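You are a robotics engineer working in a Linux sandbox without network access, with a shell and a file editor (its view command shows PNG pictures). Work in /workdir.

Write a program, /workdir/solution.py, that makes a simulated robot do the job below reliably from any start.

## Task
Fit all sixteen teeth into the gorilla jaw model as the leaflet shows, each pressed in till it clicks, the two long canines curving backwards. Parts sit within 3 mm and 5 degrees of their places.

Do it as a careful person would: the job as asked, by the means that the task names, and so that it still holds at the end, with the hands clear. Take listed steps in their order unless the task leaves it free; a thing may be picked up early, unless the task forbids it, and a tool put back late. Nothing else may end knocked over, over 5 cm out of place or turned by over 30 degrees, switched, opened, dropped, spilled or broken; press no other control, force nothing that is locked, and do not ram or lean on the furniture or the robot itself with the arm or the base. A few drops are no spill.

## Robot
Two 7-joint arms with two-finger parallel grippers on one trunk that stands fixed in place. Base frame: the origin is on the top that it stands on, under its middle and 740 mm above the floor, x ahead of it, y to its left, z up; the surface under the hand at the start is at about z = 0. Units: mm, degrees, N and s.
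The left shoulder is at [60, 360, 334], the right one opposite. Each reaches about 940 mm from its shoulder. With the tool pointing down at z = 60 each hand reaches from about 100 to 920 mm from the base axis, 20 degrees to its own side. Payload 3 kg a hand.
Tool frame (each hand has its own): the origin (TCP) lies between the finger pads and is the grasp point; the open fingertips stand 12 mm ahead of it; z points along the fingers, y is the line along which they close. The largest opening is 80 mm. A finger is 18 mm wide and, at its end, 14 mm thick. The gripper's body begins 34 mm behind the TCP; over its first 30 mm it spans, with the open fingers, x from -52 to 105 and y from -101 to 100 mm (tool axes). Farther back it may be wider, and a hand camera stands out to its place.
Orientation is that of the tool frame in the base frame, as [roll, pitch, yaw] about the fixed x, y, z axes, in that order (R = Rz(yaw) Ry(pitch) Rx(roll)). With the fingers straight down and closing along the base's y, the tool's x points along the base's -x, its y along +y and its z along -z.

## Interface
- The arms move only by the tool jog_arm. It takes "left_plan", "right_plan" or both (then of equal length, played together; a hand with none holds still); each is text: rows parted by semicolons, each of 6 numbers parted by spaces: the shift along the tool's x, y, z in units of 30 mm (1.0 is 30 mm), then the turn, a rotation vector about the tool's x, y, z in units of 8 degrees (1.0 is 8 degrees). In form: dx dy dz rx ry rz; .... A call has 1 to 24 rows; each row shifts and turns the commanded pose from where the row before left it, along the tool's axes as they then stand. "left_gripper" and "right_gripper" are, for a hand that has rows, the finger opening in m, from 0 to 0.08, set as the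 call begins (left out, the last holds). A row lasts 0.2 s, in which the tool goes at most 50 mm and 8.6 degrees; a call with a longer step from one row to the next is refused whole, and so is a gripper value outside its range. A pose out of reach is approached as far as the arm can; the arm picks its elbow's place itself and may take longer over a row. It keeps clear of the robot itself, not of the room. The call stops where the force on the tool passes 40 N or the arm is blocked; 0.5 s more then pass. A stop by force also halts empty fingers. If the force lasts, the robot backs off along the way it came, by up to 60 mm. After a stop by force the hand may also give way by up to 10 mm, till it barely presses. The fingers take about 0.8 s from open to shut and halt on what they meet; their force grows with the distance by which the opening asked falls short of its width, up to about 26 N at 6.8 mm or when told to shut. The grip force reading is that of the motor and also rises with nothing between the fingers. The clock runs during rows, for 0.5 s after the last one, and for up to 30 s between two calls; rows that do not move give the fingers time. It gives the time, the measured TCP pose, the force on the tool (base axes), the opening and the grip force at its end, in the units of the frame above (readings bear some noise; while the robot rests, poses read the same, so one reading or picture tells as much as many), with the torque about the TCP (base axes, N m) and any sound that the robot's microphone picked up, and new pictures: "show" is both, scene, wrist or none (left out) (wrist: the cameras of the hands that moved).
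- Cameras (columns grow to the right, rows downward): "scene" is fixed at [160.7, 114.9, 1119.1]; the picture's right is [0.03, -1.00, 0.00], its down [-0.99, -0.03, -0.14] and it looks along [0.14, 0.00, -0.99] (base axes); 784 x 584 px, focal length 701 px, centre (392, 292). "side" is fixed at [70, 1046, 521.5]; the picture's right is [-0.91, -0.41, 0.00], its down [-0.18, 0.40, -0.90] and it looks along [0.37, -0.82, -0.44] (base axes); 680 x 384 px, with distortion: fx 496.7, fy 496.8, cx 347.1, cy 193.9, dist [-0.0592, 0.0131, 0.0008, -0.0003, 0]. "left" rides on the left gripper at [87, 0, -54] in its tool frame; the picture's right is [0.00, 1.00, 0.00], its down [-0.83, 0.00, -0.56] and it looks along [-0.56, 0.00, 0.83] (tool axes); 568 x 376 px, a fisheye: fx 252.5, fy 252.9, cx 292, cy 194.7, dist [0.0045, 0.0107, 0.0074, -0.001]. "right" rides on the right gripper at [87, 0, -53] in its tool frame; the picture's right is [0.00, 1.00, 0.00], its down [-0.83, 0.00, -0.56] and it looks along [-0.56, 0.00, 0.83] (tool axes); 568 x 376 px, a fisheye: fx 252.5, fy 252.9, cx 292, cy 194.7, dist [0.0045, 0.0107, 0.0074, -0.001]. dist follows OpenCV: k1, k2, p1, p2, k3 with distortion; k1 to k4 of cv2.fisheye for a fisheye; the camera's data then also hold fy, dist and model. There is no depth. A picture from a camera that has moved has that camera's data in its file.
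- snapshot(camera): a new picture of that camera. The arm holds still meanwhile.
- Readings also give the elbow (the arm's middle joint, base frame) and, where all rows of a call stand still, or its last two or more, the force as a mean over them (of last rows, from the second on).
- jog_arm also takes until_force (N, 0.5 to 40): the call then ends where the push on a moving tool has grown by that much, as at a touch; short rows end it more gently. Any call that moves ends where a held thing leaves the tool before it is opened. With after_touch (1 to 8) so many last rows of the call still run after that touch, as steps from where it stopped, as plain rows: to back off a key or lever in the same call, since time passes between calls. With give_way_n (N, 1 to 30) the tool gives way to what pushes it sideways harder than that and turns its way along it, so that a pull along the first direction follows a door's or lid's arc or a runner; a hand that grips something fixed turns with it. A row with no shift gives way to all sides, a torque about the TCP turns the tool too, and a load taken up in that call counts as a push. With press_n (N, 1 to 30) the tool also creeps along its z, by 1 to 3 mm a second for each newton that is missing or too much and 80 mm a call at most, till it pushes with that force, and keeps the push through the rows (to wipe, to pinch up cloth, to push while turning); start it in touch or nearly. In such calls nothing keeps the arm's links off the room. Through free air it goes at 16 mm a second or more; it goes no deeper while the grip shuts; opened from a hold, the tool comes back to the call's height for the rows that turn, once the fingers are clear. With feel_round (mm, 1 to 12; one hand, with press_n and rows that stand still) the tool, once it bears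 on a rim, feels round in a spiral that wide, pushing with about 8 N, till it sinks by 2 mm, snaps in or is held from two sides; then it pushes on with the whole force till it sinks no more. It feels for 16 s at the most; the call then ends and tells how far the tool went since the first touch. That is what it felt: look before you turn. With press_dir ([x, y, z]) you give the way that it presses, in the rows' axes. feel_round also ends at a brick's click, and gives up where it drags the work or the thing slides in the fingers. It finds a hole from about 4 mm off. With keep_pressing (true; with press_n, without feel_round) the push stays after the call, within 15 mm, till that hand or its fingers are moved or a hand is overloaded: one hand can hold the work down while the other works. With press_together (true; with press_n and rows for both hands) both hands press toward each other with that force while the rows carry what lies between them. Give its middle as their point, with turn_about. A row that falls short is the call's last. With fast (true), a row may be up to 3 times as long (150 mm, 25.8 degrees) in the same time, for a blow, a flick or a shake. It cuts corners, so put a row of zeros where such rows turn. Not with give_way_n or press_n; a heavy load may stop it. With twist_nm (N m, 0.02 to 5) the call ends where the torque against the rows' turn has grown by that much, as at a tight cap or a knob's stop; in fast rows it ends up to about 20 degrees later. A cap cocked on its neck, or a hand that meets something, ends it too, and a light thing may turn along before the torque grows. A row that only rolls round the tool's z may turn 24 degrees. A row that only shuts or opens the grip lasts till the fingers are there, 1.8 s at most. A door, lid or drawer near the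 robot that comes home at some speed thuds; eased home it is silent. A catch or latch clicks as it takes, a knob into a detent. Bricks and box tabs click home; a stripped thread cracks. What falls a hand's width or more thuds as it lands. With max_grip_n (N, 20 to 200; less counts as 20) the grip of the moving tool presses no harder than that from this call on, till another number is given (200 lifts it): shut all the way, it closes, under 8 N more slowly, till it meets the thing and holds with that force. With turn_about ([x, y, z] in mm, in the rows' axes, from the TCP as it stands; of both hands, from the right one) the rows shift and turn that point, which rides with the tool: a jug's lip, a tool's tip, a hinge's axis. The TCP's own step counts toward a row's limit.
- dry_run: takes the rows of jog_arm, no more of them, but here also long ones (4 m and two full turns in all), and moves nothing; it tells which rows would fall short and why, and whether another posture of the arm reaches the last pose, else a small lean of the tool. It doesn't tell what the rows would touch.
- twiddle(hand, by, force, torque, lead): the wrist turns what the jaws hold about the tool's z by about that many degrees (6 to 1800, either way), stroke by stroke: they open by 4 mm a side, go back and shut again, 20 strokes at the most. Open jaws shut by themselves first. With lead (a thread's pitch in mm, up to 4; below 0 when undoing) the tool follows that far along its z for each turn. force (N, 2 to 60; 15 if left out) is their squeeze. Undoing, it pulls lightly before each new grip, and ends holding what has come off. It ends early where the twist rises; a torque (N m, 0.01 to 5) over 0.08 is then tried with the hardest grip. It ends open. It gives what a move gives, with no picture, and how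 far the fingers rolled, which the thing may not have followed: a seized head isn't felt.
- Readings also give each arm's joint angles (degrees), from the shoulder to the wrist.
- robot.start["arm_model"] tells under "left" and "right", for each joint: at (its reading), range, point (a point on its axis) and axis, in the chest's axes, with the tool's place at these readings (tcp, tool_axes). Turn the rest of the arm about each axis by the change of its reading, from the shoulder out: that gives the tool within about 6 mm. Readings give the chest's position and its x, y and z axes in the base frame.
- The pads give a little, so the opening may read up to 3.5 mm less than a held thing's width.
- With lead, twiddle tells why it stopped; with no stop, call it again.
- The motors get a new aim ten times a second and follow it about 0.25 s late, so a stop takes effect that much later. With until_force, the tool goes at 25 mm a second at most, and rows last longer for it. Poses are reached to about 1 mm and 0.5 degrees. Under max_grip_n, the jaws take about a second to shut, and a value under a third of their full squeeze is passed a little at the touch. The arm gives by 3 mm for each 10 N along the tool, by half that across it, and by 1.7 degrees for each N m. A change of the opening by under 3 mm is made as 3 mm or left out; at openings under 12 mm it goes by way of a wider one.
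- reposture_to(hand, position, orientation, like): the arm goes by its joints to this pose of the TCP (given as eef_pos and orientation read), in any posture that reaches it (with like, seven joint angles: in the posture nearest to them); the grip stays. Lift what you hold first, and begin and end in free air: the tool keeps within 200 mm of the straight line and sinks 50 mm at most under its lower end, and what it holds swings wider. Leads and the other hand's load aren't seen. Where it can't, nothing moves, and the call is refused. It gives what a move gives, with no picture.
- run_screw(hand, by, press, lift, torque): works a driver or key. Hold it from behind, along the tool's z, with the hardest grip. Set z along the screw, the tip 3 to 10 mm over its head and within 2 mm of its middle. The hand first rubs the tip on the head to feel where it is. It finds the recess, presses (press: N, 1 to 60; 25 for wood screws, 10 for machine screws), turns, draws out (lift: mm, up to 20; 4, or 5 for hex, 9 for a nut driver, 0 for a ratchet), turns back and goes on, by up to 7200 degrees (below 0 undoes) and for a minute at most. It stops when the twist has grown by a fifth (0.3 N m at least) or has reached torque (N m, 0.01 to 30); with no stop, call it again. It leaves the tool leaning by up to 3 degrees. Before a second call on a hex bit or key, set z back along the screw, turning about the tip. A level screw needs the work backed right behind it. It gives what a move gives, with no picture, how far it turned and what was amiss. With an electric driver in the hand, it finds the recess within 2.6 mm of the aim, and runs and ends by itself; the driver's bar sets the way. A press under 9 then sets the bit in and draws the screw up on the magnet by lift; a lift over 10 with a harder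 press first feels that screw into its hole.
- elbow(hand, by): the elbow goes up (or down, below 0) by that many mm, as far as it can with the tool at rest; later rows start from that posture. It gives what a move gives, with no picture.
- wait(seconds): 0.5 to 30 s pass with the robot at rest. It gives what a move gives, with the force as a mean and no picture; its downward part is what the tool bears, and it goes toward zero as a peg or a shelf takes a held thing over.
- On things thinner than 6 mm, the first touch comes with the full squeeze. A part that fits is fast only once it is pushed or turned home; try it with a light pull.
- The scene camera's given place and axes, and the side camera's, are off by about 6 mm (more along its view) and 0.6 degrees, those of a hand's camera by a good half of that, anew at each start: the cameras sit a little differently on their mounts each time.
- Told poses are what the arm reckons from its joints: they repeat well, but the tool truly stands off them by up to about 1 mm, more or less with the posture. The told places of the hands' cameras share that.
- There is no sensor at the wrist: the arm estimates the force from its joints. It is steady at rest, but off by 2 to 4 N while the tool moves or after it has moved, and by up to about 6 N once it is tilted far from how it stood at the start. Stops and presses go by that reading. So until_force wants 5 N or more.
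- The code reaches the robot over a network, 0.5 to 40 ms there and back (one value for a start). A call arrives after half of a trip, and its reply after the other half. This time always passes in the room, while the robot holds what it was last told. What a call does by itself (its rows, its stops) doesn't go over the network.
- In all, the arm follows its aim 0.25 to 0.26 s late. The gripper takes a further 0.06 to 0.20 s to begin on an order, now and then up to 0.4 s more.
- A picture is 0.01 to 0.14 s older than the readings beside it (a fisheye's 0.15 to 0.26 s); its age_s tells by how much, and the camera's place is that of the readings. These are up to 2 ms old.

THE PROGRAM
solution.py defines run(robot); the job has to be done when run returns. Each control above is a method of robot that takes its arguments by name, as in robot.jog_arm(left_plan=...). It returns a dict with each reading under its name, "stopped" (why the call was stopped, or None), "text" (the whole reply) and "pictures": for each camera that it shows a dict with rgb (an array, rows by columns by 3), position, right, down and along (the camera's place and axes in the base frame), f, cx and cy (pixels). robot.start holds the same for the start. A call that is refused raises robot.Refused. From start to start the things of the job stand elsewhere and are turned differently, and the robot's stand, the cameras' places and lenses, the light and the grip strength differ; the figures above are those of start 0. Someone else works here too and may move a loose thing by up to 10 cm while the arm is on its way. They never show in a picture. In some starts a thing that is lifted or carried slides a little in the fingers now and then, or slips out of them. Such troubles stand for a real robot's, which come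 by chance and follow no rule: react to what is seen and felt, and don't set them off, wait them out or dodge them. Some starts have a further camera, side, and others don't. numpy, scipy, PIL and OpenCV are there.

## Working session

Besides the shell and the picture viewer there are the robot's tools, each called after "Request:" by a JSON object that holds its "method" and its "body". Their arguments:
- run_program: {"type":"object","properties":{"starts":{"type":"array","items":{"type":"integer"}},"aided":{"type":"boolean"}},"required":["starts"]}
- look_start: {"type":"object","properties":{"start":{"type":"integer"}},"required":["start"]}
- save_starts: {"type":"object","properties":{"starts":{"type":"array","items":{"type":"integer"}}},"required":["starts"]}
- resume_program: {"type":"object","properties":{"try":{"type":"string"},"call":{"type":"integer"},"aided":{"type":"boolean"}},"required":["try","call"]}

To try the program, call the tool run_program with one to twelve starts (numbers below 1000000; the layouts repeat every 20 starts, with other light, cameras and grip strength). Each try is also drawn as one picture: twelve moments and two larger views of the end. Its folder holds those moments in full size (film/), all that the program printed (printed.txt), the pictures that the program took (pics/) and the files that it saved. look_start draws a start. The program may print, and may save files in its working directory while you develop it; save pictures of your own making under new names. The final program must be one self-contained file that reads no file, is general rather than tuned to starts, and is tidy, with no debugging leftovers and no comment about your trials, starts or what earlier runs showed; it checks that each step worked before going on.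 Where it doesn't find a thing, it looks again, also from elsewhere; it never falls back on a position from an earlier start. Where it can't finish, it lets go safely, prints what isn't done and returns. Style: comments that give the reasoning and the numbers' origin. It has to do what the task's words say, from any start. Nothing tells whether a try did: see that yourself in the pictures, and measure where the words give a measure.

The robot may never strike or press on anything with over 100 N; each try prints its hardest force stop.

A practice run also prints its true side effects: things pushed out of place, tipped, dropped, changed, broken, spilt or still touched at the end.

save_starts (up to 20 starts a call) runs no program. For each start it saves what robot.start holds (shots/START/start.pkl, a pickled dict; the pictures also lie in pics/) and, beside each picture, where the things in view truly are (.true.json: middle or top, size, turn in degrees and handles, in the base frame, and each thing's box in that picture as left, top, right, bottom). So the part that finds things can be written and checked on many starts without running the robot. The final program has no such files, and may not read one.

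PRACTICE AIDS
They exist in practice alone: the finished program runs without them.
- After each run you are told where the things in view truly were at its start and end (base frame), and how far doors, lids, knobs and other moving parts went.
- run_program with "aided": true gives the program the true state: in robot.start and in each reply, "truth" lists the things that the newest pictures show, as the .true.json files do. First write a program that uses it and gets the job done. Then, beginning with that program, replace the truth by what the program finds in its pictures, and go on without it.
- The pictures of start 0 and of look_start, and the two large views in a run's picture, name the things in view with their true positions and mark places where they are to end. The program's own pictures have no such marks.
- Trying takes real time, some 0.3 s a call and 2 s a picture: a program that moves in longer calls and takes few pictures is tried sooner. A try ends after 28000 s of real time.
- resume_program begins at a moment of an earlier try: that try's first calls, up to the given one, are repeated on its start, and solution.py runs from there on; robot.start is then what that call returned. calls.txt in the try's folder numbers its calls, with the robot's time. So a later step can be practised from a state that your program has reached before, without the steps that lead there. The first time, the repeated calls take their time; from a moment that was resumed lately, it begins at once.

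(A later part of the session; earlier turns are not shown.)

```bash
cd /workdir && wc -l src/*.py && cat src/a_base.py src/b_models.py
```

```text
   84 src/a_base.py
  163 src/b_models.py
  347 src/c_view.py
  151 src/d_fix.py
  226 src/e_arm.py
  144 src/f_world.py
  299 src/g_plan.py
  424 src/h_job.py
 1838 total
"""Fit the sixteen teeth into the gorilla jaw model.

The teeth lie on their sides and have to go in root down, between neighbours
that leave room for the fingers only across the row. So each one is moved twice:

1. A leaning hand takes it by the crown, leans the other way and stands it in a
   hole of one of the two blue racks.
2. An upright hand takes it from there, carries it to its socket and presses
   till it clicks.

A tooth that a leaning hand can't get at is first laid on a free spot. Every
grip and every insertion is aimed from a fresh picture and checked afterwards;
a tooth that is lost on the way is looked for and begun anew.

Units are mm, degrees and N. A pose is a rotation matrix R and a position p.
"""
import itertools
from contextlib import suppress
from copy import copy
from dataclasses import dataclass, replace
from functools import partial

import cv2
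import numpy as np
from scipy import ndimage
from scipy.spatial import cKDTree
from scipy.spatial.transform import Rotation

# ---------------------------------------------------------------- geometry

UP = np.array([0., 0., 1.])
DOWN = np.diag([-1., 1., -1.])  # fingers down, hand camera on the robot's side


def turn(vector):
    return cv2.Rodrigues(np.radians(np.asarray(vector, float)))[0]


def turn_of(R):
    return Rotation.from_matrix(R).as_rotvec(degrees=True)


def rx(angle):
    return turn([angle, 0, 0])


def ry(angle):
    return turn([0, angle, 0])


def rz(angle):
    return turn([0, 0, angle])


def length(vector):
    return np.linalg.norm(vector, axis=-1)


def unit(vector):
    return vector / length(vector)[..., None]


def bearing(vector):
    return np.degrees(np.arctan2(vector[1], vector[0]))


def angle_between(a, b):
    return np.degrees(np.arccos(np.clip(a @ b, -1, 1)))


def grid(*axes):
    return np.stack(np.meshgrid(*axes, indexing="ij"), -1).reshape(-1, len(axes)).astype(float)


def box_skin(low, high, step):
    """Points on the top and the four sides of a box."""
    points = grid(*[np.linspace(a, b, int(np.ceil((b - a) / step)) + 1) for a, b in zip(low, high)])
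    return points[(points == high).any(1) | (points[:, :2] == low[:2]).any(1)]


class Setback(Exception):
    """A step didn't work out; the tooth in question is looked for and begun anew."""


# ---------------------------------------------------------------- the parts

# All sizes in this section are the parts' own, measured with the hand cameras.

ORDER = ("molar", "premolar", "incisor", "canine")  # the leaflet's steps 2 to 5


def ring(z, half_x, half_y, y=0., x=0., power=2., count=24):
    """A level cross-section; a higher power makes it more square."""
    angle = np.arange(count) * 2 * np.pi / count
    c, s = np.cos(angle), np.sin(angle)
    radius = (abs(c) ** power + abs(s) ** power) ** (-1 / power)
    return np.c_[x + half_x * radius * c, y + half_y * radius * s, np.full(count, z)]


class Shape:
    """A kind of tooth as convex pieces; origin at the neck, z up the crown.

    root, crown and cusp are rows of z, half x, half y and offset y, x. The root's
    last span has the kind's colour. rests are the (tilt, roll) in which it comes
    to lie, socket the half size of its socket, waist the z where the crown is
    widest and so where the pads belong.
    """

    def __init__(self, tip, root, crown, power, rests, socket, waist, cusp=(), bent=False):
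        self.tip, self.rests, self.socket, self.waist = tip, rests, np.array(socket), waist
        self.half = np.max([row[1:3] for row in crown], 0)
        self.depth = -root[-1][0]
        root = [ring(*row, power=5.2) for row in root]
        crown = [ring(*row, power=power) for row in crown]
        pieces = [(tip, root[2:]), ("root", root[:3]), ("under", crown[:1])]
        if bent:
            pieces += [("ivory", crown[:4])] + [("ivory", crown[i:i + 2]) for i in range(3, len(crown) - 1)]
        else:
            pieces.append(("ivory", crown))
        if cusp:
            one = np.vstack([ring(*row, count=12) for row in cusp])
            pieces += [("ivory", [one * (sx, sy, 1)]) for sx in (-1, 1) for sy in ((-1, 1) if cusp[0][3] else (1,))]
        self.colours = [colour for colour, _ in pieces]
        self.vertices = np.vstack([np.vstack(rings) for _, rings in pieces])
        self.starts = np.cumsum([0] + [len(np.vstack(rings)) for _, rings in pieces])
        # Half a turn about z changes nothing, save on the bent canine.
        self.flips = (0,) if bent else (0, 180)
        # The skin at about 3 mm, for keeping clear of it.
        rings = np.array(root[::-1] + crown)
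        skin = np.vstack([self.vertices, ((rings[1:] + rings[:-1]) / 2).reshape(-1, 3)])
        self.skin = skin[np.unique(np.round(skin / 3), axis=0, return_index=True)[1]]


SHAPES = {
    "molar": Shape(
        "yellow", [(0, 8, 10.5), (-6.9, 8, 10.5), (-12, 6.4, 8.2), (-16.5, 4.4, 5.5)],
        [(0, 11.8, 13.1), (3, 13, 14.4), (9, 13, 14.5), (13, 12.3, 13.5)], 3.4,
        [(69.5, 0), (65.5, 90), (73, 45), (73, 135), (180, 0)], (8.3, 10.8), 6.5,
        cusp=[(10, 6.1, 6.7, 6.9, 6.4), (14, 5.4, 6.1, 6.9, 6.4), (16.4, 3, 2.7, 6.9, 6.4), (17.2, .6, .6, 6.9, 6.4)]),
    "premolar": Shape(
        "green", [(0, 7.5, 5.4), (-7, 7.5, 5.4), (-12, 5.8, 4.3), (-16.8, 3.8, 2.9)],
        [(0, 10.3, 9.5), (3, 11.4, 10.1), (9, 11.5, 10.3), (13.5, 11, 8.9)], 3.7,
        [(78, 0), (80, 90)], (7.8, 5.8), 6.5,
        cusp=[(11, 5.7, 9.8, 0, 5.9), (16, 4, 5.8, 0, 5.9), (18.5, 1.8, 2.3, 0, 5.9), (19.5, .4, .4, 0, 5.9)]),
    "incisor": Shape(
        "blue", [(0, 4.5, 5.4), (-6.8, 4.5, 5.4), (-12, 3.5, 4.2), (-16.9, 2.4, 2.8)],
        [(0, 7.2, 7.9), (3, 7.5, 8.5), (8.9, 7.9, 8.4), (11, 8, 7.4), (19, 8.1, 3.3), (22.4, 7.7, 1.2)], 3.3,
        [(94, 0), (86, 90)], (4.8, 5.8), 6),
    "canine": Shape(
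        "red", [(0, 7.2, 8.9), (-7, 7.2, 8.9), (-16, 5.8, 6.9), (-20.8, 3.6, 4.7)],
        [(0, 11.4, 12.3), (4, 12, 13), (10.8, 11.7, 12.8, .1), (15, 10.3, 11.8, .5), (22, 8.2, 9.9, 1.8),
         (29, 6.5, 7.7, 4), (36, 4.2, 5, 7.1), (41, 1.9, 2.4, 9.8), (42.9, .7, .5, 10.7)], 3.0,
        [(96, 90), (96, 270), (105, 0)], (7.8, 9.3), 6.5, bent=True),
}


@dataclass(eq=False)
class Tooth:
    kind: str
    R: np.ndarray
    p: np.ndarray
    floor: float = 0.   # height of what it lies on
    trust: float = 0.   # how good the picture was that gave this pose; about 1 from 25 cm
    failures: int = 0

    @property
    def shape(self):
        return SHAPES[self.kind]

    @property
    def middle(self):
        return self.p + self.shape.waist * self.R[:, 2]

    @property
    def tilt(self):
        return angle_between(self.R[:, 2], UP)

    def skin(self):
        return self.shape.skin @ self.R.T + self.p

    def solid(self, margin):
        """A pose and, in its frame, a box round the crown and one round the root."""
        vertices = self.shape.vertices
        parts = vertices[vertices[:, 2] >= 0], vertices[vertices[:, 2] < 0]
        boxes = np.array([[part.min(0) - margin, part.max(0) + margin] for part in parts])
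        boxes[1, 1, 2] = 0
        return self.R, self.p, boxes

    def moved(self, R, p):
        return replace(self, R=R @ self.R, p=R @ self.p + p)

    def turned(self, R, about):
        return self.moved(R, about - R @ about)


@dataclass(eq=False)
class Hole:
    """A socket or a rack hole: its place on the top, and the turn of a tooth in it."""
    kind: str
    x: float
    y: float
    yaw: float = 0.


@dataclass(eq=False)
class Fixture:
    """The jaw or a rack: something with holes that stands flat on the table."""
    yaw: float
    p: np.ndarray
    holes: list

    def place(self, points):
        return np.asarray(points, float) @ rz(self.yaw).T + self.p

    def local(self, points):
        return (points - self.p) @ rz(self.yaw)

    def covers(self, point, margin=0.):
        return (abs(self.local(point)[..., :2]) < self.HALF + margin).all(-1)

    def seated(self, hole, flip=0):
        """The tooth as it stands when it is all the way in."""
        return Tooth(hole.kind, rz(self.yaw + hole.yaw + flip), self.place([hole.x, hole.y, self.SEAT]))


class Rack(Fixture):
    HALF, TOP, SEAT = np.array([99, 51]), 27.7, 28.
    PLAY = .65  # its holes are this much wider than the sockets, each side
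    PLACES = grid([-75, -25, 25, 75], [-26, 26])
    BLOCKS = np.array([[[-99, -51, 0], [99, 51, TOP]]])


class Jaw(Fixture):
    """Origin under the middle of the black plate, y towards the rami (backwards)."""
    HALF, PLATE, TOP, SEAT = np.array([95, 130]), 10., 49.5, 51.6
    PLAY = 0.
    BLOCKS = np.array([[[-95, -130, 0], [95, 130, PLATE]],
                       [[-66, -101, 22], [-34, 76, TOP]], [[34, -101, 22], [66, 76, TOP]],  # gums
                       [[-42, -113, 22], [42, -84, TOP]],
                       [[-65, 72, PLATE], [-46, 127, 94]], [[46, 72, PLATE], [65, 127, 94]]])  # rami
    # Back to front, and the incisors from one end: then one side of each socket is still free.
    SOCKETS = ([Hole("molar", x, y) for y in (52, 21.5, -9.1) for x in (-50, 50)]
               + [Hole("premolar", x, y) for y in (-35.6, -58.1) for x in (-50, 50)]
               + [Hole("incisor", x, y) for x, y in ((-27, -97.2), (-9, -99.2), (9, -99.2), (27, -97.2))]
               + [Hole("canine", x, -84.1) for x in (-50, 50)])
```

```bash
cd /workdir && cat src/c_view.py src/d_fix.py
```

```text
# ---------------------------------------------------------------- pictures

# Colours as log(R/G), log(B/G) and log brightness, each less the mat's own: that
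# takes out the light and the camera's cast. Mean and spread of each material.
PALETTE = [
    ("mat", (0, 0, -.1), (.03, .035, .3)),
    ("rack", (-.13, .33, -.25), (.07, .06, .3)),
    ("gum", (.65, .14, 0), (.15, .07, .3)),
    ("dark", (.12, .15, -1.1), (.15, .15, .35)),
    ("grey", (.16, .15, .1), (.03, .025, .35)),
    ("ivory", (.18, .07, .25), (.035, .04, .3)),
    ("ivory", (.14, -.04, -.4), (.04, .04, .35)),  # in shade, lit by the mat
    ("root", (.28, -.16, .05), (.05, .08, .3)),
    ("root", (.23, -.22, -.35), (.05, .06, .3)),
    ("yellow", (.33, -.55, -.1), (.06, .2, .3)),
    ("green", (-.22, -.2, -.4), (.12, .08, .3)),
    ("blue", (-.3, .5, -.5), (.1, .1, .3)),
    ("red", (.8, -.02, -.4), (.2, .08, .3)),
]
TIPS = ("yellow", "green", "blue", "red")
LABELS = ("none", "under", "ivory", "root") + TIPS


def classify(rgb):
    """For each material, how likely each pixel is to show it."""
    logs = np.log(cv2.GaussianBlur(rgb, (0, 0), .6) + 8)  # the 8 quiets the grain of dark pixels
    features = np.dstack([logs[..., 0] - logs[..., 1], logs[..., 2] - logs[..., 1], logs.mean(-1)])
    sample = features[::4, ::4].reshape(-1, 3)
    sample = sample[(sample[:, 0] < -.02) & (sample[:, 1] < -.02) & (sample[:, 2] > 3.7)]  # greenish and lit
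    if len(sample) < 100:
        raise Setback("the picture shows next to nothing of the mat")
    mat = np.median(sample, 0)
    for _ in range(3):
        mat = np.median(sample[np.argsort(length(sample[:, :2] - mat[:2]))[:len(sample) // 2]], 0)
    odds = {}
    for name, mean, spread in PALETTE:
        off = (features - np.float32(mat + mean)) / np.float32(spread)
        density = (1 + np.einsum("ijk,ijk->ij", off, off) / 5) ** -4 / np.float32(np.prod(spread))  # long-tailed
        odds[name] = odds.get(name, 0) + density
    total = sum(odds.values())
    return {name: value / total for name, value in odds.items()}


def sample(image, uv):
    uv = uv.astype(np.float32)
    return cv2.remap(image, uv[..., 0], uv[..., 1], cv2.INTER_LINEAR)


def blocked(eye, points, solids):
    """Which points lie behind or inside the solids, each a pose and boxes in its frame."""
    hit = np.zeros(len(points), bool)
    for R, p, boxes in solids:
        start = (eye - p) @ R
        shares = (boxes[:, :, None] - start) / ((points - eye) @ R + 1e-9)
        enter, leave = shares.min(1).max(-1), shares.max(1).min(-1)
        hit |= ((enter < leave) & (enter < .99) & (leave > 0)).any(0)
    return hit


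class View:
    """A picture with its camera. mount is the camera's shift and turn from its told place."""

    def __init__(self, picture, mount=np.zeros(6)):
        self.rgb = picture["rgb"].astype(np.float32)
        self.told_p = np.array(picture["position"], float)
        self.told_R = Rotation.from_matrix(np.c_[picture["right"], picture["down"], picture["along"]]).as_matrix()
        self.focal = np.array([picture["f"], picture.get("fy", picture["f"])])
        self.centre = np.array([picture["cx"], picture["cy"]])
        self.fisheye = np.r_[picture["dist"][::-1], 1] if picture.get("model") == "fisheye" else None
        self.remount(mount)
        self.shows = shows = classify(self.rgb)
        self.hand = []  # the hand's own solids, where it is in the picture
        # What a pixel says for (above 0) or against each label of a drawn tooth. Another tooth
        # colour counts little against it, for blur mixes them, and so does a rack, which may hide it.
        tips = sum(shows[name] for name in TIPS)
        base = .7 * (shows["ivory"] + shows["root"] + shows["rack"] + shows["grey"]) - 1
        self.evidence = np.dstack([0 * base, 0 * base] + [base + .7 * tips + 1.3 * shows[n] for n in LABELS[2:4]]
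                                  + [base - 2 * tips + 6 * shows[n] for n in TIPS])

    def remount(self, mount):
        self.R, self.p = self.told_R @ turn(mount[3:]), self.told_p + self.told_R @ mount[:3]

    def project(self, points):
        local = (points - self.p) @ self.R
        if self.fisheye is None:
            return local[..., :2] / local[..., 2:] * self.focal + self.centre
        radius = length(local[..., :2]) + 1e-9
        angle = np.arctan2(radius, local[..., 2])
        scale = angle * np.polyval(self.fisheye, angle * angle) / radius
        return local[..., :2] * scale[..., None] * self.focal + self.centre

    def ray(self, uv):
        flat = (uv - self.centre) / self.focal
        radius = length(flat)[..., None] + 1e-9
        angle = np.arctan(radius) if self.fisheye is None else radius
        for _ in range(0 if self.fisheye is None else 6):
            angle = radius / np.polyval(self.fisheye, angle * angle)
        return np.concatenate([flat / radius * np.sin(angle), np.cos(angle)], -1) @ self.R.T

    def on_level(self, uv, z):
        ray = self.ray(uv)
        return self.p + ray * (z - self.p[2]) / np.minimum(ray[..., 2:], -1e-3)

    def sight(self, points):
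        """Pixels per mm."""
        return self.focal[0] / length(points - self.p)

    def frames(self, points, margin=6):
        uv, (height, width) = self.project(points), self.rgb.shape[:2]
        inside = ((uv > margin) & (uv < np.array([width, height]) - margin)).all(-1)
        if self.fisheye is not None:  # the image circle's rim, and the hand's body at the bottom
            inside &= (length(uv - self.centre) < 275 - margin) & (uv[..., 1] < .9 * height - margin)
        return inside

    def plain(self, tooth, solids):
        """The share of a tooth's crown that is in plain view."""
        points = tooth.skin()[tooth.shape.skin[:, 2] > 2][::4]
        return (self.frames(points) & ~blocked(self.p, points, solids + self.hand)).mean()

    def slopes(self, points, normals):
        """How far each point's pixel goes along its normal for a step along x, y and z."""
        return ((self.project(points[:, None] + .01 * np.eye(3)) - self.project(points)[:, None])
                * normals[:, None]).sum(-1) / .01

    def scan(self, image, uv, normals, reach):
        """The image along short lines across an edge, in quarter pixels, with 3 px extra each end."""
        return sample(image, uv[:, None] + np.arange(-4 * reach - 12, 4 * reach + 13)[:, None] / 4 * normals[:, None])


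def peaks(strength, gate):
    """On each scan line, the offset (px) and strength of the best step that the gate lets pass."""
    rows, middle = np.arange(len(strength)), strength.shape[1] // 2
    best = (strength * gate)[:, 12:-12].argmax(1) + 12
    for _ in range(4):  # the gate only picks the step; its place is the strength's own peak
        best = best + np.sign(strength[rows, best + 1] - strength[rows, best - 1]).astype(int) * (
            np.maximum(strength[rows, best + 1], strength[rows, best - 1]) > strength[rows, best])
    before, top, after = (strength[rows, best + i] for i in (-1, 0, 1))
    fine = np.clip((before - after) / np.minimum(2 * (before - 2 * top + after), -1e-6), -1, 1)
    return (best - middle + fine) / 4, np.where(top >= np.maximum(before, after), top * gate[rows, best], 0)


def steps_in(profile):
    """Change per pixel along scan lines."""
    return 4 * ndimage.gaussian_filter1d(profile, 2.5, axis=1, order=1)


def edge_weight(off, reach):
    """Edges are good to about half a pixel; those far off are likely something else's."""
    return 4 / (1 + (off / (.25 * reach)) ** 2)


# ---------------------------------------------------------------- finding teeth

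def draw(shape, uv, eye_z, size):
    """Labels of a tooth whose vertices fall on uv, far pieces first, and each piece's outline."""
    order = (shape.tip, "root", "ivory") if eye_z > 0 else (
        (shape.tip, "ivory", "under", "root") if eye_z > shape.vertices[0, 2] else ("ivory", "under", "root", shape.tip))
    image, hulls = np.zeros(size[::-1], np.uint8), []
    for depth, name in enumerate(order):
        for colour, first, last in zip(shape.colours, shape.starts, shape.starts[1:]):
            if colour == name:
                hull = cv2.convexHull(uv[first:last].astype(np.float32), returnPoints=False)[:, 0] + first
                cv2.fillConvexPoly(image, np.round(uv[hull] * 16).astype(np.int32), LABELS.index(name), shift=4)
                hulls.append((hull, LABELS.index(name), [0] + [LABELS.index(n) for n in order[:depth]]))
    return image, hulls


class Sketch:
    """A tooth as a view would show it, drawn three times as fine as the picture."""

    def __init__(self, view, tooth):
        self.view, self.tooth = view, tooth
        self.points = tooth.shape.vertices @ tooth.R.T + tooth.p
        self.uv = view.project(self.points)
        self.corner = np.floor(self.uv.min(0)) - 4
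        size = (3 * (self.uv.max(0) - self.corner + 4)).astype(int)
        self.image, self.hulls = draw(tooth.shape, 3 * (self.uv - self.corner), (view.p - tooth.p) @ tooth.R[:, 2], size)

    def pixels(self):
        """Rows, columns and labels of the picture's pixels that it covers."""
        rows, columns = np.nonzero(self.image[::3, ::3])
        labels = self.image[3 * rows, 3 * columns]
        rows, columns = rows + int(self.corner[1]), columns + int(self.corner[0])
        keep = (rows >= 0) & (rows < self.view.rgb.shape[0]) & (columns >= 0) & (columns < self.view.rgb.shape[1])
        return rows[keep], columns[keep], labels[keep]

    def support(self, evidence):
        """The evidence for it, summed (in square mm) and as a mean."""
        values = evidence[self.pixels()]
        return values.sum() / self.view.sight(self.tooth.p) ** 2, values.sum() / max(len(values), 1)

    def edges(self, reach, solids):
        """Points on its visible borders, their normals, the way to the picture's edge, and if there is one."""
        def label_at(uv):
            return self.image[tuple(np.round(3 * (uv - self.corner)).astype(int).T[::-1])]

        found = []
        for hull, label, behind in self.hulls:
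            sides = self.uv[np.roll(hull, -1)] - self.uv[hull]
            run = np.cumsum(length(sides))
            marks = np.arange(1, run[-1], 2.5)
            i = np.searchsorted(run, marks)
            share = 1 - (run[i] - marks)[:, None] / length(sides[i])[:, None]
            uv, normals = self.uv[hull[i]] + share * sides[i], unit(sides[i])[:, ::-1] * (1, -1)
            seen = ((label_at(uv - .8 * normals) == label) & np.isin(label_at(uv + .5 * normals), behind)
                    & (label_at(uv + 2 * normals) != label) & (label > 1))
            points = self.points[hull[i]] * (1 - share) + self.points[np.roll(hull, -1)[i]] * share
            found.append((points[seen], normals[seen], np.full(seen.sum(), label)))
        points, normals, labels = map(np.concatenate, zip(*found))
        view = self.view
        seen = view.frames(points, 3) & ~blocked(view.p, points, solids)
        points, normals, labels = points[seen], normals[seen], labels[seen]
        if not len(points):
            return points, normals, np.zeros(0), np.zeros(0, bool)
        uv = view.project(points)
        colour = view.scan(view.rgb, uv, normals, reach)
        grey = colour.mean(-1, keepdims=True)  # hue counts more: shadows change only the grey
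        strength = length(steps_in(np.concatenate([grey, 2.5 * (colour - grey)], -1)))
        own = np.zeros_like(strength)
        for label in set(labels):
            these = labels == label
            own[these] = view.scan(view.shows[LABELS[label]], uv[these], normals[these], reach)
        # A true border has the piece's colour 2 px inside and something else 2 px outside.
        off, strength = peaks(strength, (.3 + np.roll(own, 8, 1)) * (1.3 - np.roll(own, -8, 1)) / 1.69)
        return points, normals, off, strength > 1.5


def fit_tooth(view, guess, spread, solids=(), axes=np.eye(3), reaches=(5, 4, 3, 2, 2)):
    """Move a tooth till its outline lies on the picture's edges.

    spread tells how far it may be from the guess, along and about the axes.
    Returns the tooth and the share of its outline that has an edge within a pixel or 0.6 mm.
    """
    tooth, frame = guess, np.kron(np.eye(2), axes)
    prior = frame @ np.diag(1 / np.square(spread)) @ frame.T
    for reach in reaches:
        points, normals, off, found = Sketch(view, tooth).edges(reach, [*solids, *view.hand])
        slopes = view.slopes(points, normals)
        J = np.hstack([slopes, np.radians(np.cross(points - tooth.middle, slopes))])
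        weight = found * edge_weight(off, reach) / 4  # neighbouring points err alike: four count as one
        back = np.r_[guess.middle - tooth.middle, turn_of(guess.R @ tooth.R.T)]
        change = np.linalg.solve(prior + J.T @ (J * weight[:, None]), prior @ back + J.T @ (weight * off))
        met = (found & (abs(off) < max(1, .6 * view.sight(tooth.p)))).sum() / max(len(off), 15)
        tooth = tooth.turned(turn(change[3:]), tooth.middle).moved(np.eye(3), change[:3])
    return tooth, met


LYING = (8, 8, .8, 5, 5, 20)      # only its place on the floor and its heading are open
STANDING = (1, 1, .4, 3, 3, 3)    # the play of a tooth in its hole
FAINT = .65                       # pixels per mm under which the kinds can't be told apart


class Finder:
    """Finds lying teeth by comparing the picture with drawings of every way that they can lie."""
    CELL, SIDE, SHIFT = 2., 41, 6  # drawings of 41 cells of 2 mm hold a canine; they slide 6 cells each way

    def __init__(self):
        self.poses, self.banks = [], {}
        for kind, shape in SHAPES.items():
            for (tilt, roll), heading in itertools.product(shape.rests, range(0, 360, 15)):
                R = rz(heading) @ rx(tilt) @ rz(roll)
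                p = -shape.waist * R[:, 2] * (1, 1, 0) - (shape.vertices @ R[2]).min() * UP
                self.poses.append(Tooth(kind, R, p))

    def bank(self, slope):
        """The drawings as seen along +y, looking down by slope."""
        if slope not in self.banks:
            axes, images = rx(-90 - slope), []
            for tooth in self.poses:
                uv = (tooth.shape.vertices @ tooth.R.T + tooth.p - tooth.middle) @ axes[:, :2] / self.CELL
                images.append(draw(tooth.shape, uv + self.SIDE // 2, -axes[:, 2] @ tooth.R[:, 2], (self.SIDE,) * 2)[0])
            self.banks[slope] = (np.array(images)[:, None] == np.arange(2, len(LABELS))[:, None, None]).reshape(
                len(images), -1).astype(np.float32)
        return self.banks[slope]

    def guesses(self, view, evidence, pixel, floor):
        """The drawings that best explain the picture round a pixel, as teeth on that floor."""
        ray = view.ray(pixel)
        facing, slope = rz(bearing(ray) - 90), np.degrees(np.arcsin(-ray[2]))
        axes = (facing @ rx(-90 - slope))[:, :2]
        cells = np.arange(-(self.SIDE // 2) - self.SHIFT, self.SIDE // 2 + self.SHIFT + 1) * self.CELL
        plane = view.on_level(pixel, floor + 12) + np.dstack(np.meshgrid(cells, cells)) @ axes.T
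        uv = view.project(plane)
        patch = np.array([sample(np.ascontiguousarray(evidence[..., i]), uv) for i in range(2, len(LABELS))])
        windows = np.lib.stride_tricks.sliding_window_view(patch, (self.SIDE, self.SIDE), (1, 2))
        count = 2 * self.SHIFT + 1
        scores = windows.transpose(1, 2, 0, 3, 4).reshape(count * count, -1) @ self.bank(15 * round(slope / 15)).T
        picked = []
        for i in np.argsort(-scores.max(0)):
            tooth = self.poses[i]
            if len(picked) == 5 or scores[:, i].max() < .6 * scores.max():
                break
            # A few unlike ones: no more than three of a kind, and none that only differs by a step in heading.
            alike = [t for t in picked if t.kind == tooth.kind]
            if len(alike) < 3 and all(length(turn_of(facing @ tooth.R @ t.R.T)) > 32 for t in alike):
                row, column = np.array(divmod(scores[:, i].argmax(), count)) + self.SIDE // 2
                middle = view.on_level(uv[row, column], floor + tooth.middle[2])
                picked.append(replace(tooth.moved(facing, middle - tooth.middle), floor=floor))
        return picked

    def find(self, view, world, known):
        """The loose teeth in a view, save the known ones, and balls for what looks like tooth but fits none."""
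        evidence, solids, teeth, strays = view.evidence.copy(), world.solids(), [], []
        left = cv2.morphologyEx(np.uint8(view.shows["ivory"] > .5), cv2.MORPH_OPEN, np.ones((3, 3))) > 0
        points = view.on_level(np.argwhere(left)[:, ::-1], 0)
        left[left] = (world.on_table(points) & (view.sight(points) > FAINT) & view.frames(points)
                      & ~blocked(view.p, points, view.hand + world.pale_solids()))

        def explain(tooth):
            rows, columns, _ = Sketch(view, tooth).pixels()
            evidence[rows, columns] = np.minimum(evidence[rows, columns], -.2)
            covered = np.zeros(left.shape, np.uint8)
            covered[rows, columns] = 1
            left[cv2.dilate(covered, np.ones((5, 5))) > 0] = False

        for tooth in known:
            explain(tooth)
        for _ in range(30):
            # Begin at the thickest patch of ivory; even an incisor on its side is 10 mm wide.
            depth = cv2.distanceTransform(left.astype(np.uint8), cv2.DIST_L2, 3)
            pixel = np.array(np.unravel_index(depth.argmax(), depth.shape)[::-1])
            floors = world.floors(view, pixel)
            spot = view.on_level(pixel, max(floors) + 12)
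            if depth.max() < 2.5:
                break
            left &= cv2.circle(np.zeros(left.shape, np.uint8), pixel.tolist(), int(depth.max()) + 2, 1, -1) == 0
            if depth.max() > 3 * view.sight(spot):
                options = [(guess, STANDING) for guess in world.standing(view, pixel)] + [
                    (guess, LYING) for floor in floors for guess in self.guesses(view, evidence, pixel, floor)]
                tooth = self.best_fit(view, evidence, options, world, solids)
                if tooth is None:
                    strays.append(np.r_[spot, depth.max() / view.sight(spot) + 4])
                else:
                    teeth.append(tooth)
                    explain(tooth)
        return teeth, strays

    @staticmethod
    def best_fit(view, evidence, options, world, solids):
        best, best_score = None, 0
        for guess, spread in options:
            tooth, met = fit_tooth(view, guess, spread, solids, reaches=(4, 3, 2, 2))
            total, mean = Sketch(view, tooth).support(evidence)
            if mean > .3 and met > .5 and total * met > best_score and world.has_room(tooth):
                best, best_score = tooth, total * met
                tooth.trust = float(view.sight(tooth.p) * met ** 2 * view.plain(tooth, solids) ** 2)
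        return best
# ---------------------------------------------------------------- finding the jaw, the racks and the leaflet

class Leaflet(Fixture):
    """An A3 board. Origin in the middle of its foot; it leans back along x by 30 degrees or a little more."""
    HALF = np.array([0, 215])
    FACE = grid(np.linspace(0, 300, 21), np.linspace(-215, 215, 30)) @ [[.5, 0, .866], [0, 1, 0]]


def inside(xy, low, high, margin=0):
    return ((xy > np.array(low)[:2] - margin) & (xy < np.array(high)[:2] + margin)).all(-1)


def stencils(sort):
    """What to expect from above: rows of height, materials, and weights for points round the origin."""
    def solid(blocks, rim):
        return lambda xy: (2 * np.any([inside(xy, *b) for b in blocks], 0)
                           - 1. * np.any([inside(xy, *b, rim) for b in blocks], 0))

    if sort is Rack:
        top = solid(Rack.BLOCKS, 15)
        return [(Rack.TOP, ["rack"], lambda xy: top(xy) - 4 * (abs(xy[..., None, :] - Rack.PLACES).max(-1) < 6).any(-1))]
    if sort is Jaw:
        gums, sockets = solid(Jaw.BLOCKS[1:4], 12), np.array([(hole.x, hole.y) for hole in Jaw.SOCKETS])
        return [(Jaw.TOP, ["gum", "ivory"], lambda xy: gums(xy) * (abs(xy[..., None, :] - sockets).max(-1) > 10).all(-1)),
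                (Jaw.PLATE, ["dark"], lambda xy: .5 * solid(Jaw.BLOCKS[:1], 15)(xy) * ~inside(xy, (-70, -115), (70, 130)))]
    return [(0, ["grey", "ivory", "dark", "root", "gum"],
             lambda xy: 2 * inside(xy, (0, -212), (80, 212)) - 1. * inside(xy, (-40, -260), (80, 260)))]


def search(view, sort, centre, reach, yaws, cell):
    """Slide a fixture's stencils over the picture: its yaw, place and the share of a perfect match."""
    size = int((length(sort.HALF) + (60 if sort is Leaflet else 15)) / cell)
    near = np.dstack(np.meshgrid(*[np.arange(-size, size + 1) * cell] * 2))
    far = np.dstack(np.meshgrid(*[np.arange(-size - int(r / cell), size + int(r / cell) + 1) * cell + c
                                  for r, c in zip(reach, centre)]))
    layers = []
    for height, names, weights in stencils(sort):
        points = np.dstack([far, np.full(far.shape[:2], height)])
        shown = sample(sum(view.shows[name] for name in names), view.project(points))
        layers.append((np.float32((2 * shown - 1) * view.frames(points)), np.float32(weights(near))))
    perfect, best = sum(abs(stencil).sum() for _, stencil in layers), (-np.inf,)
    for yaw in yaws:
        spin = cv2.getRotationMatrix2D((size, size), -float(yaw), 1)
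        score = sum(cv2.matchTemplate(image, cv2.warpAffine(stencil, spin, stencil.shape), cv2.TM_CCORR)
                    for image, stencil in layers)
        row, column = np.unravel_index(score.argmax(), score.shape)
        best = max(best, (score.max() / perfect, yaw, *far[row + size, column + size]))
    return best[1], np.array([best[2], best[3], 0]), best[0]


def border(x, y, half, z, count, share):
    """Points on the straight middles of a rectangle's sides, and their outward normals."""
    normals = np.repeat([[1., 0, 0], [-1, 0, 0], [0, 1, 0], [0, -1, 0]], count, 0)
    along = np.tile(np.linspace(-share, share, count), 4)[:, None] * abs(normals[:, [1, 0, 2]])
    return (normals + along) * np.r_[half, 0] + (x, y, z), normals


def hole_border(fixture, hole):
    half = SHAPES[hole.kind].socket + fixture.PLAY
    return border(hole.x, hole.y, half[::-1] if hole.yaw else half, fixture.TOP, 3, .5)


def scan_border(view, fixture, points, normals, mix, reach, solids, far_only=False):
    """The visible ones of these border points, their normals in the picture, and the steps across them.

    mix is the blend of red, green and blue that rises outwards there.
    """
    placed, outward = fixture.place(points), normals @ rz(fixture.yaw).T
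    uv = view.project(placed)
    across = unit(view.project(placed + .1 * np.cross(UP, outward)) - uv)[:, ::-1] * (1, -1)
    scale = ((view.project(placed + .1 * outward) - uv) * across).sum(1) / .1
    seen = view.frames(placed) & (abs(scale) > .6) & ~blocked(view.p, placed + UP, solids + view.hand)
    if far_only:  # a near edge borders on its own side wall and hardly shows
        seen &= ((view.p - placed) * outward).sum(1) < 0
    across = (across * np.sign(scale)[:, None])[seen]
    if not seen.any():
        return points[seen], across, np.zeros((0, 8 * reach + 25))
    return points[seen], across, steps_in(view.scan(view.rgb, uv[seen], across, reach) @ np.float32(mix))


def fixture_edges(view, fixture, holes, reach, solids):
    """Points on a fixture's rims, their normals, the way to the picture's edge, and if there is one."""
    rack = isinstance(fixture, Rack)
    found = [scan_border(view, fixture, *border(0, 0, fixture.HALF - .3, fixture.BLOCKS[0, 1, 2], 14, .9),
                         (.5, .5, -1) if rack else (0, 1, 0), reach, solids, far_only=True)]
    if holes:
        rims = map(np.vstack, zip(*[hole_border(fixture, hole) for hole in holes]))
        found.append(scan_border(view, fixture, *rims, (0, .5, .5) if rack else (1, 0, 0), reach, solids))
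    points, normals, strength = map(np.concatenate, zip(*found))
    off, strength = peaks(strength, np.ones_like(strength))
    return fixture.place(points), normals, off, strength > 3


def read_holes(view, rack):
    """Each hole of a rack is made for one kind of tooth, lengthwise or across: tell them by their size."""
    holes, radii = [], np.arange(2, 16, .25)
    starts, outward = border(0, 0, np.zeros(2), Rack.TOP, 1, 0)
    lines = starts[:, None, None] + outward[:, None, None] * radii[:, None] + np.cross(outward, UP)[
        :, None, None] * np.array([-2, 0, 2])[:, None, None]
    for x, y in Rack.PLACES:
        points = rack.place(lines + (x, y, 0)).reshape(12, -1, 3)
        uv = view.project(points)
        if (not view.frames(points).all() or blocked(view.p, points[:, -1], view.hand).any()
                or sample(view.shows["ivory"], uv).mean() > .1):
            continue  # out of the picture, or a tooth stands in it
        rise = steps_in(sample(view.rgb[..., 2], uv).reshape(4, 3, -1).mean(1))
        half = radii[rise.argmax(1)].reshape(2, 2).mean(1) - Rack.PLAY + .5  # the lit rim makes them look smaller
        holes.append(min((Hole(kind, x, y, yaw) for kind in ORDER for yaw in (0, 90)),
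                         key=lambda hole: length(SHAPES[hole.kind].socket - (half[::-1] if hole.yaw else half))))
    return holes


def adjust(views, fixtures, solids, mount=None, loose=20., reaches=(6, 4, 3, 2, 2)):
    """Move fixtures till their rims lie on the pictures' edges; given a mount, refine that too.

    fixtures pairs each with its empty holes; loose is how far they may be off. Returns
    the mount and, for each fixture, how many rim points were looked at and how many met.
    """
    first = np.array([[*f.p, f.yaw] for f, _ in fixtures]).ravel()
    count, calibrate = len(first), mount is not None
    # Unknowns: x, y, z and yaw of each fixture, the mount, and for each view the arm's
    # error of about half a mm. The mount's spread is the stated one; a fixture's height is
    # known, but the arm's idea of it is not.
    spread = np.r_[np.tile([loose, loose, .3 if calibrate else .7, loose / 3], len(fixtures)),
                   np.array([4, 4, 4, .5, .5, .5]) if calibrate else np.full(6, 1e-3),
                   np.tile([.5, .5, .5, .06, .06, .06] if calibrate else np.full(6, 1e-3), len(views))]
    state = np.zeros(len(spread))
    state[2:count:4] = first[2::4]
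    state[count:count + 6] = mount if calibrate else 0
    for reach in reaches:
        H, g, met = np.diag(spread ** -2.), -state / spread ** 2, np.zeros((len(fixtures), 2))
        for (j, view), (i, (fixture, holes)) in itertools.product(enumerate(views), enumerate(fixtures)):
            own = slice(count + 6 * j + 6, count + 6 * j + 12)
            if calibrate:
                view.remount(state[count:count + 6] + state[own])
            points, normals, off, found = fixture_edges(view, fixture, holes, reach, solids())
            slopes, J = view.slopes(points, normals), np.zeros((len(points), len(state)))
            J[:, 4 * i:4 * i + 4] = np.c_[slopes, np.radians(np.cross(points - fixture.p, slopes)[:, 2])]
            J[:, count:count + 6] = J[:, own] = -np.c_[slopes @ view.R,
                                                       np.radians(np.cross(points - view.p, slopes)) @ view.R]
            weight = found * edge_weight(off, reach) / 3  # the three points of a side err alike
            H += J.T @ (J * weight[:, None])
            g += J.T @ (weight * off)
            met[i] += len(off), (found & (abs(off) < 1)).sum()
        change = np.linalg.solve(H, g)
        state += change
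        for (fixture, _), step in zip(fixtures, change[:count].reshape(-1, 4)):
            fixture.p, fixture.yaw = fixture.p + step[:3], fixture.yaw + step[3]
    return state[count:count + 6], met
```

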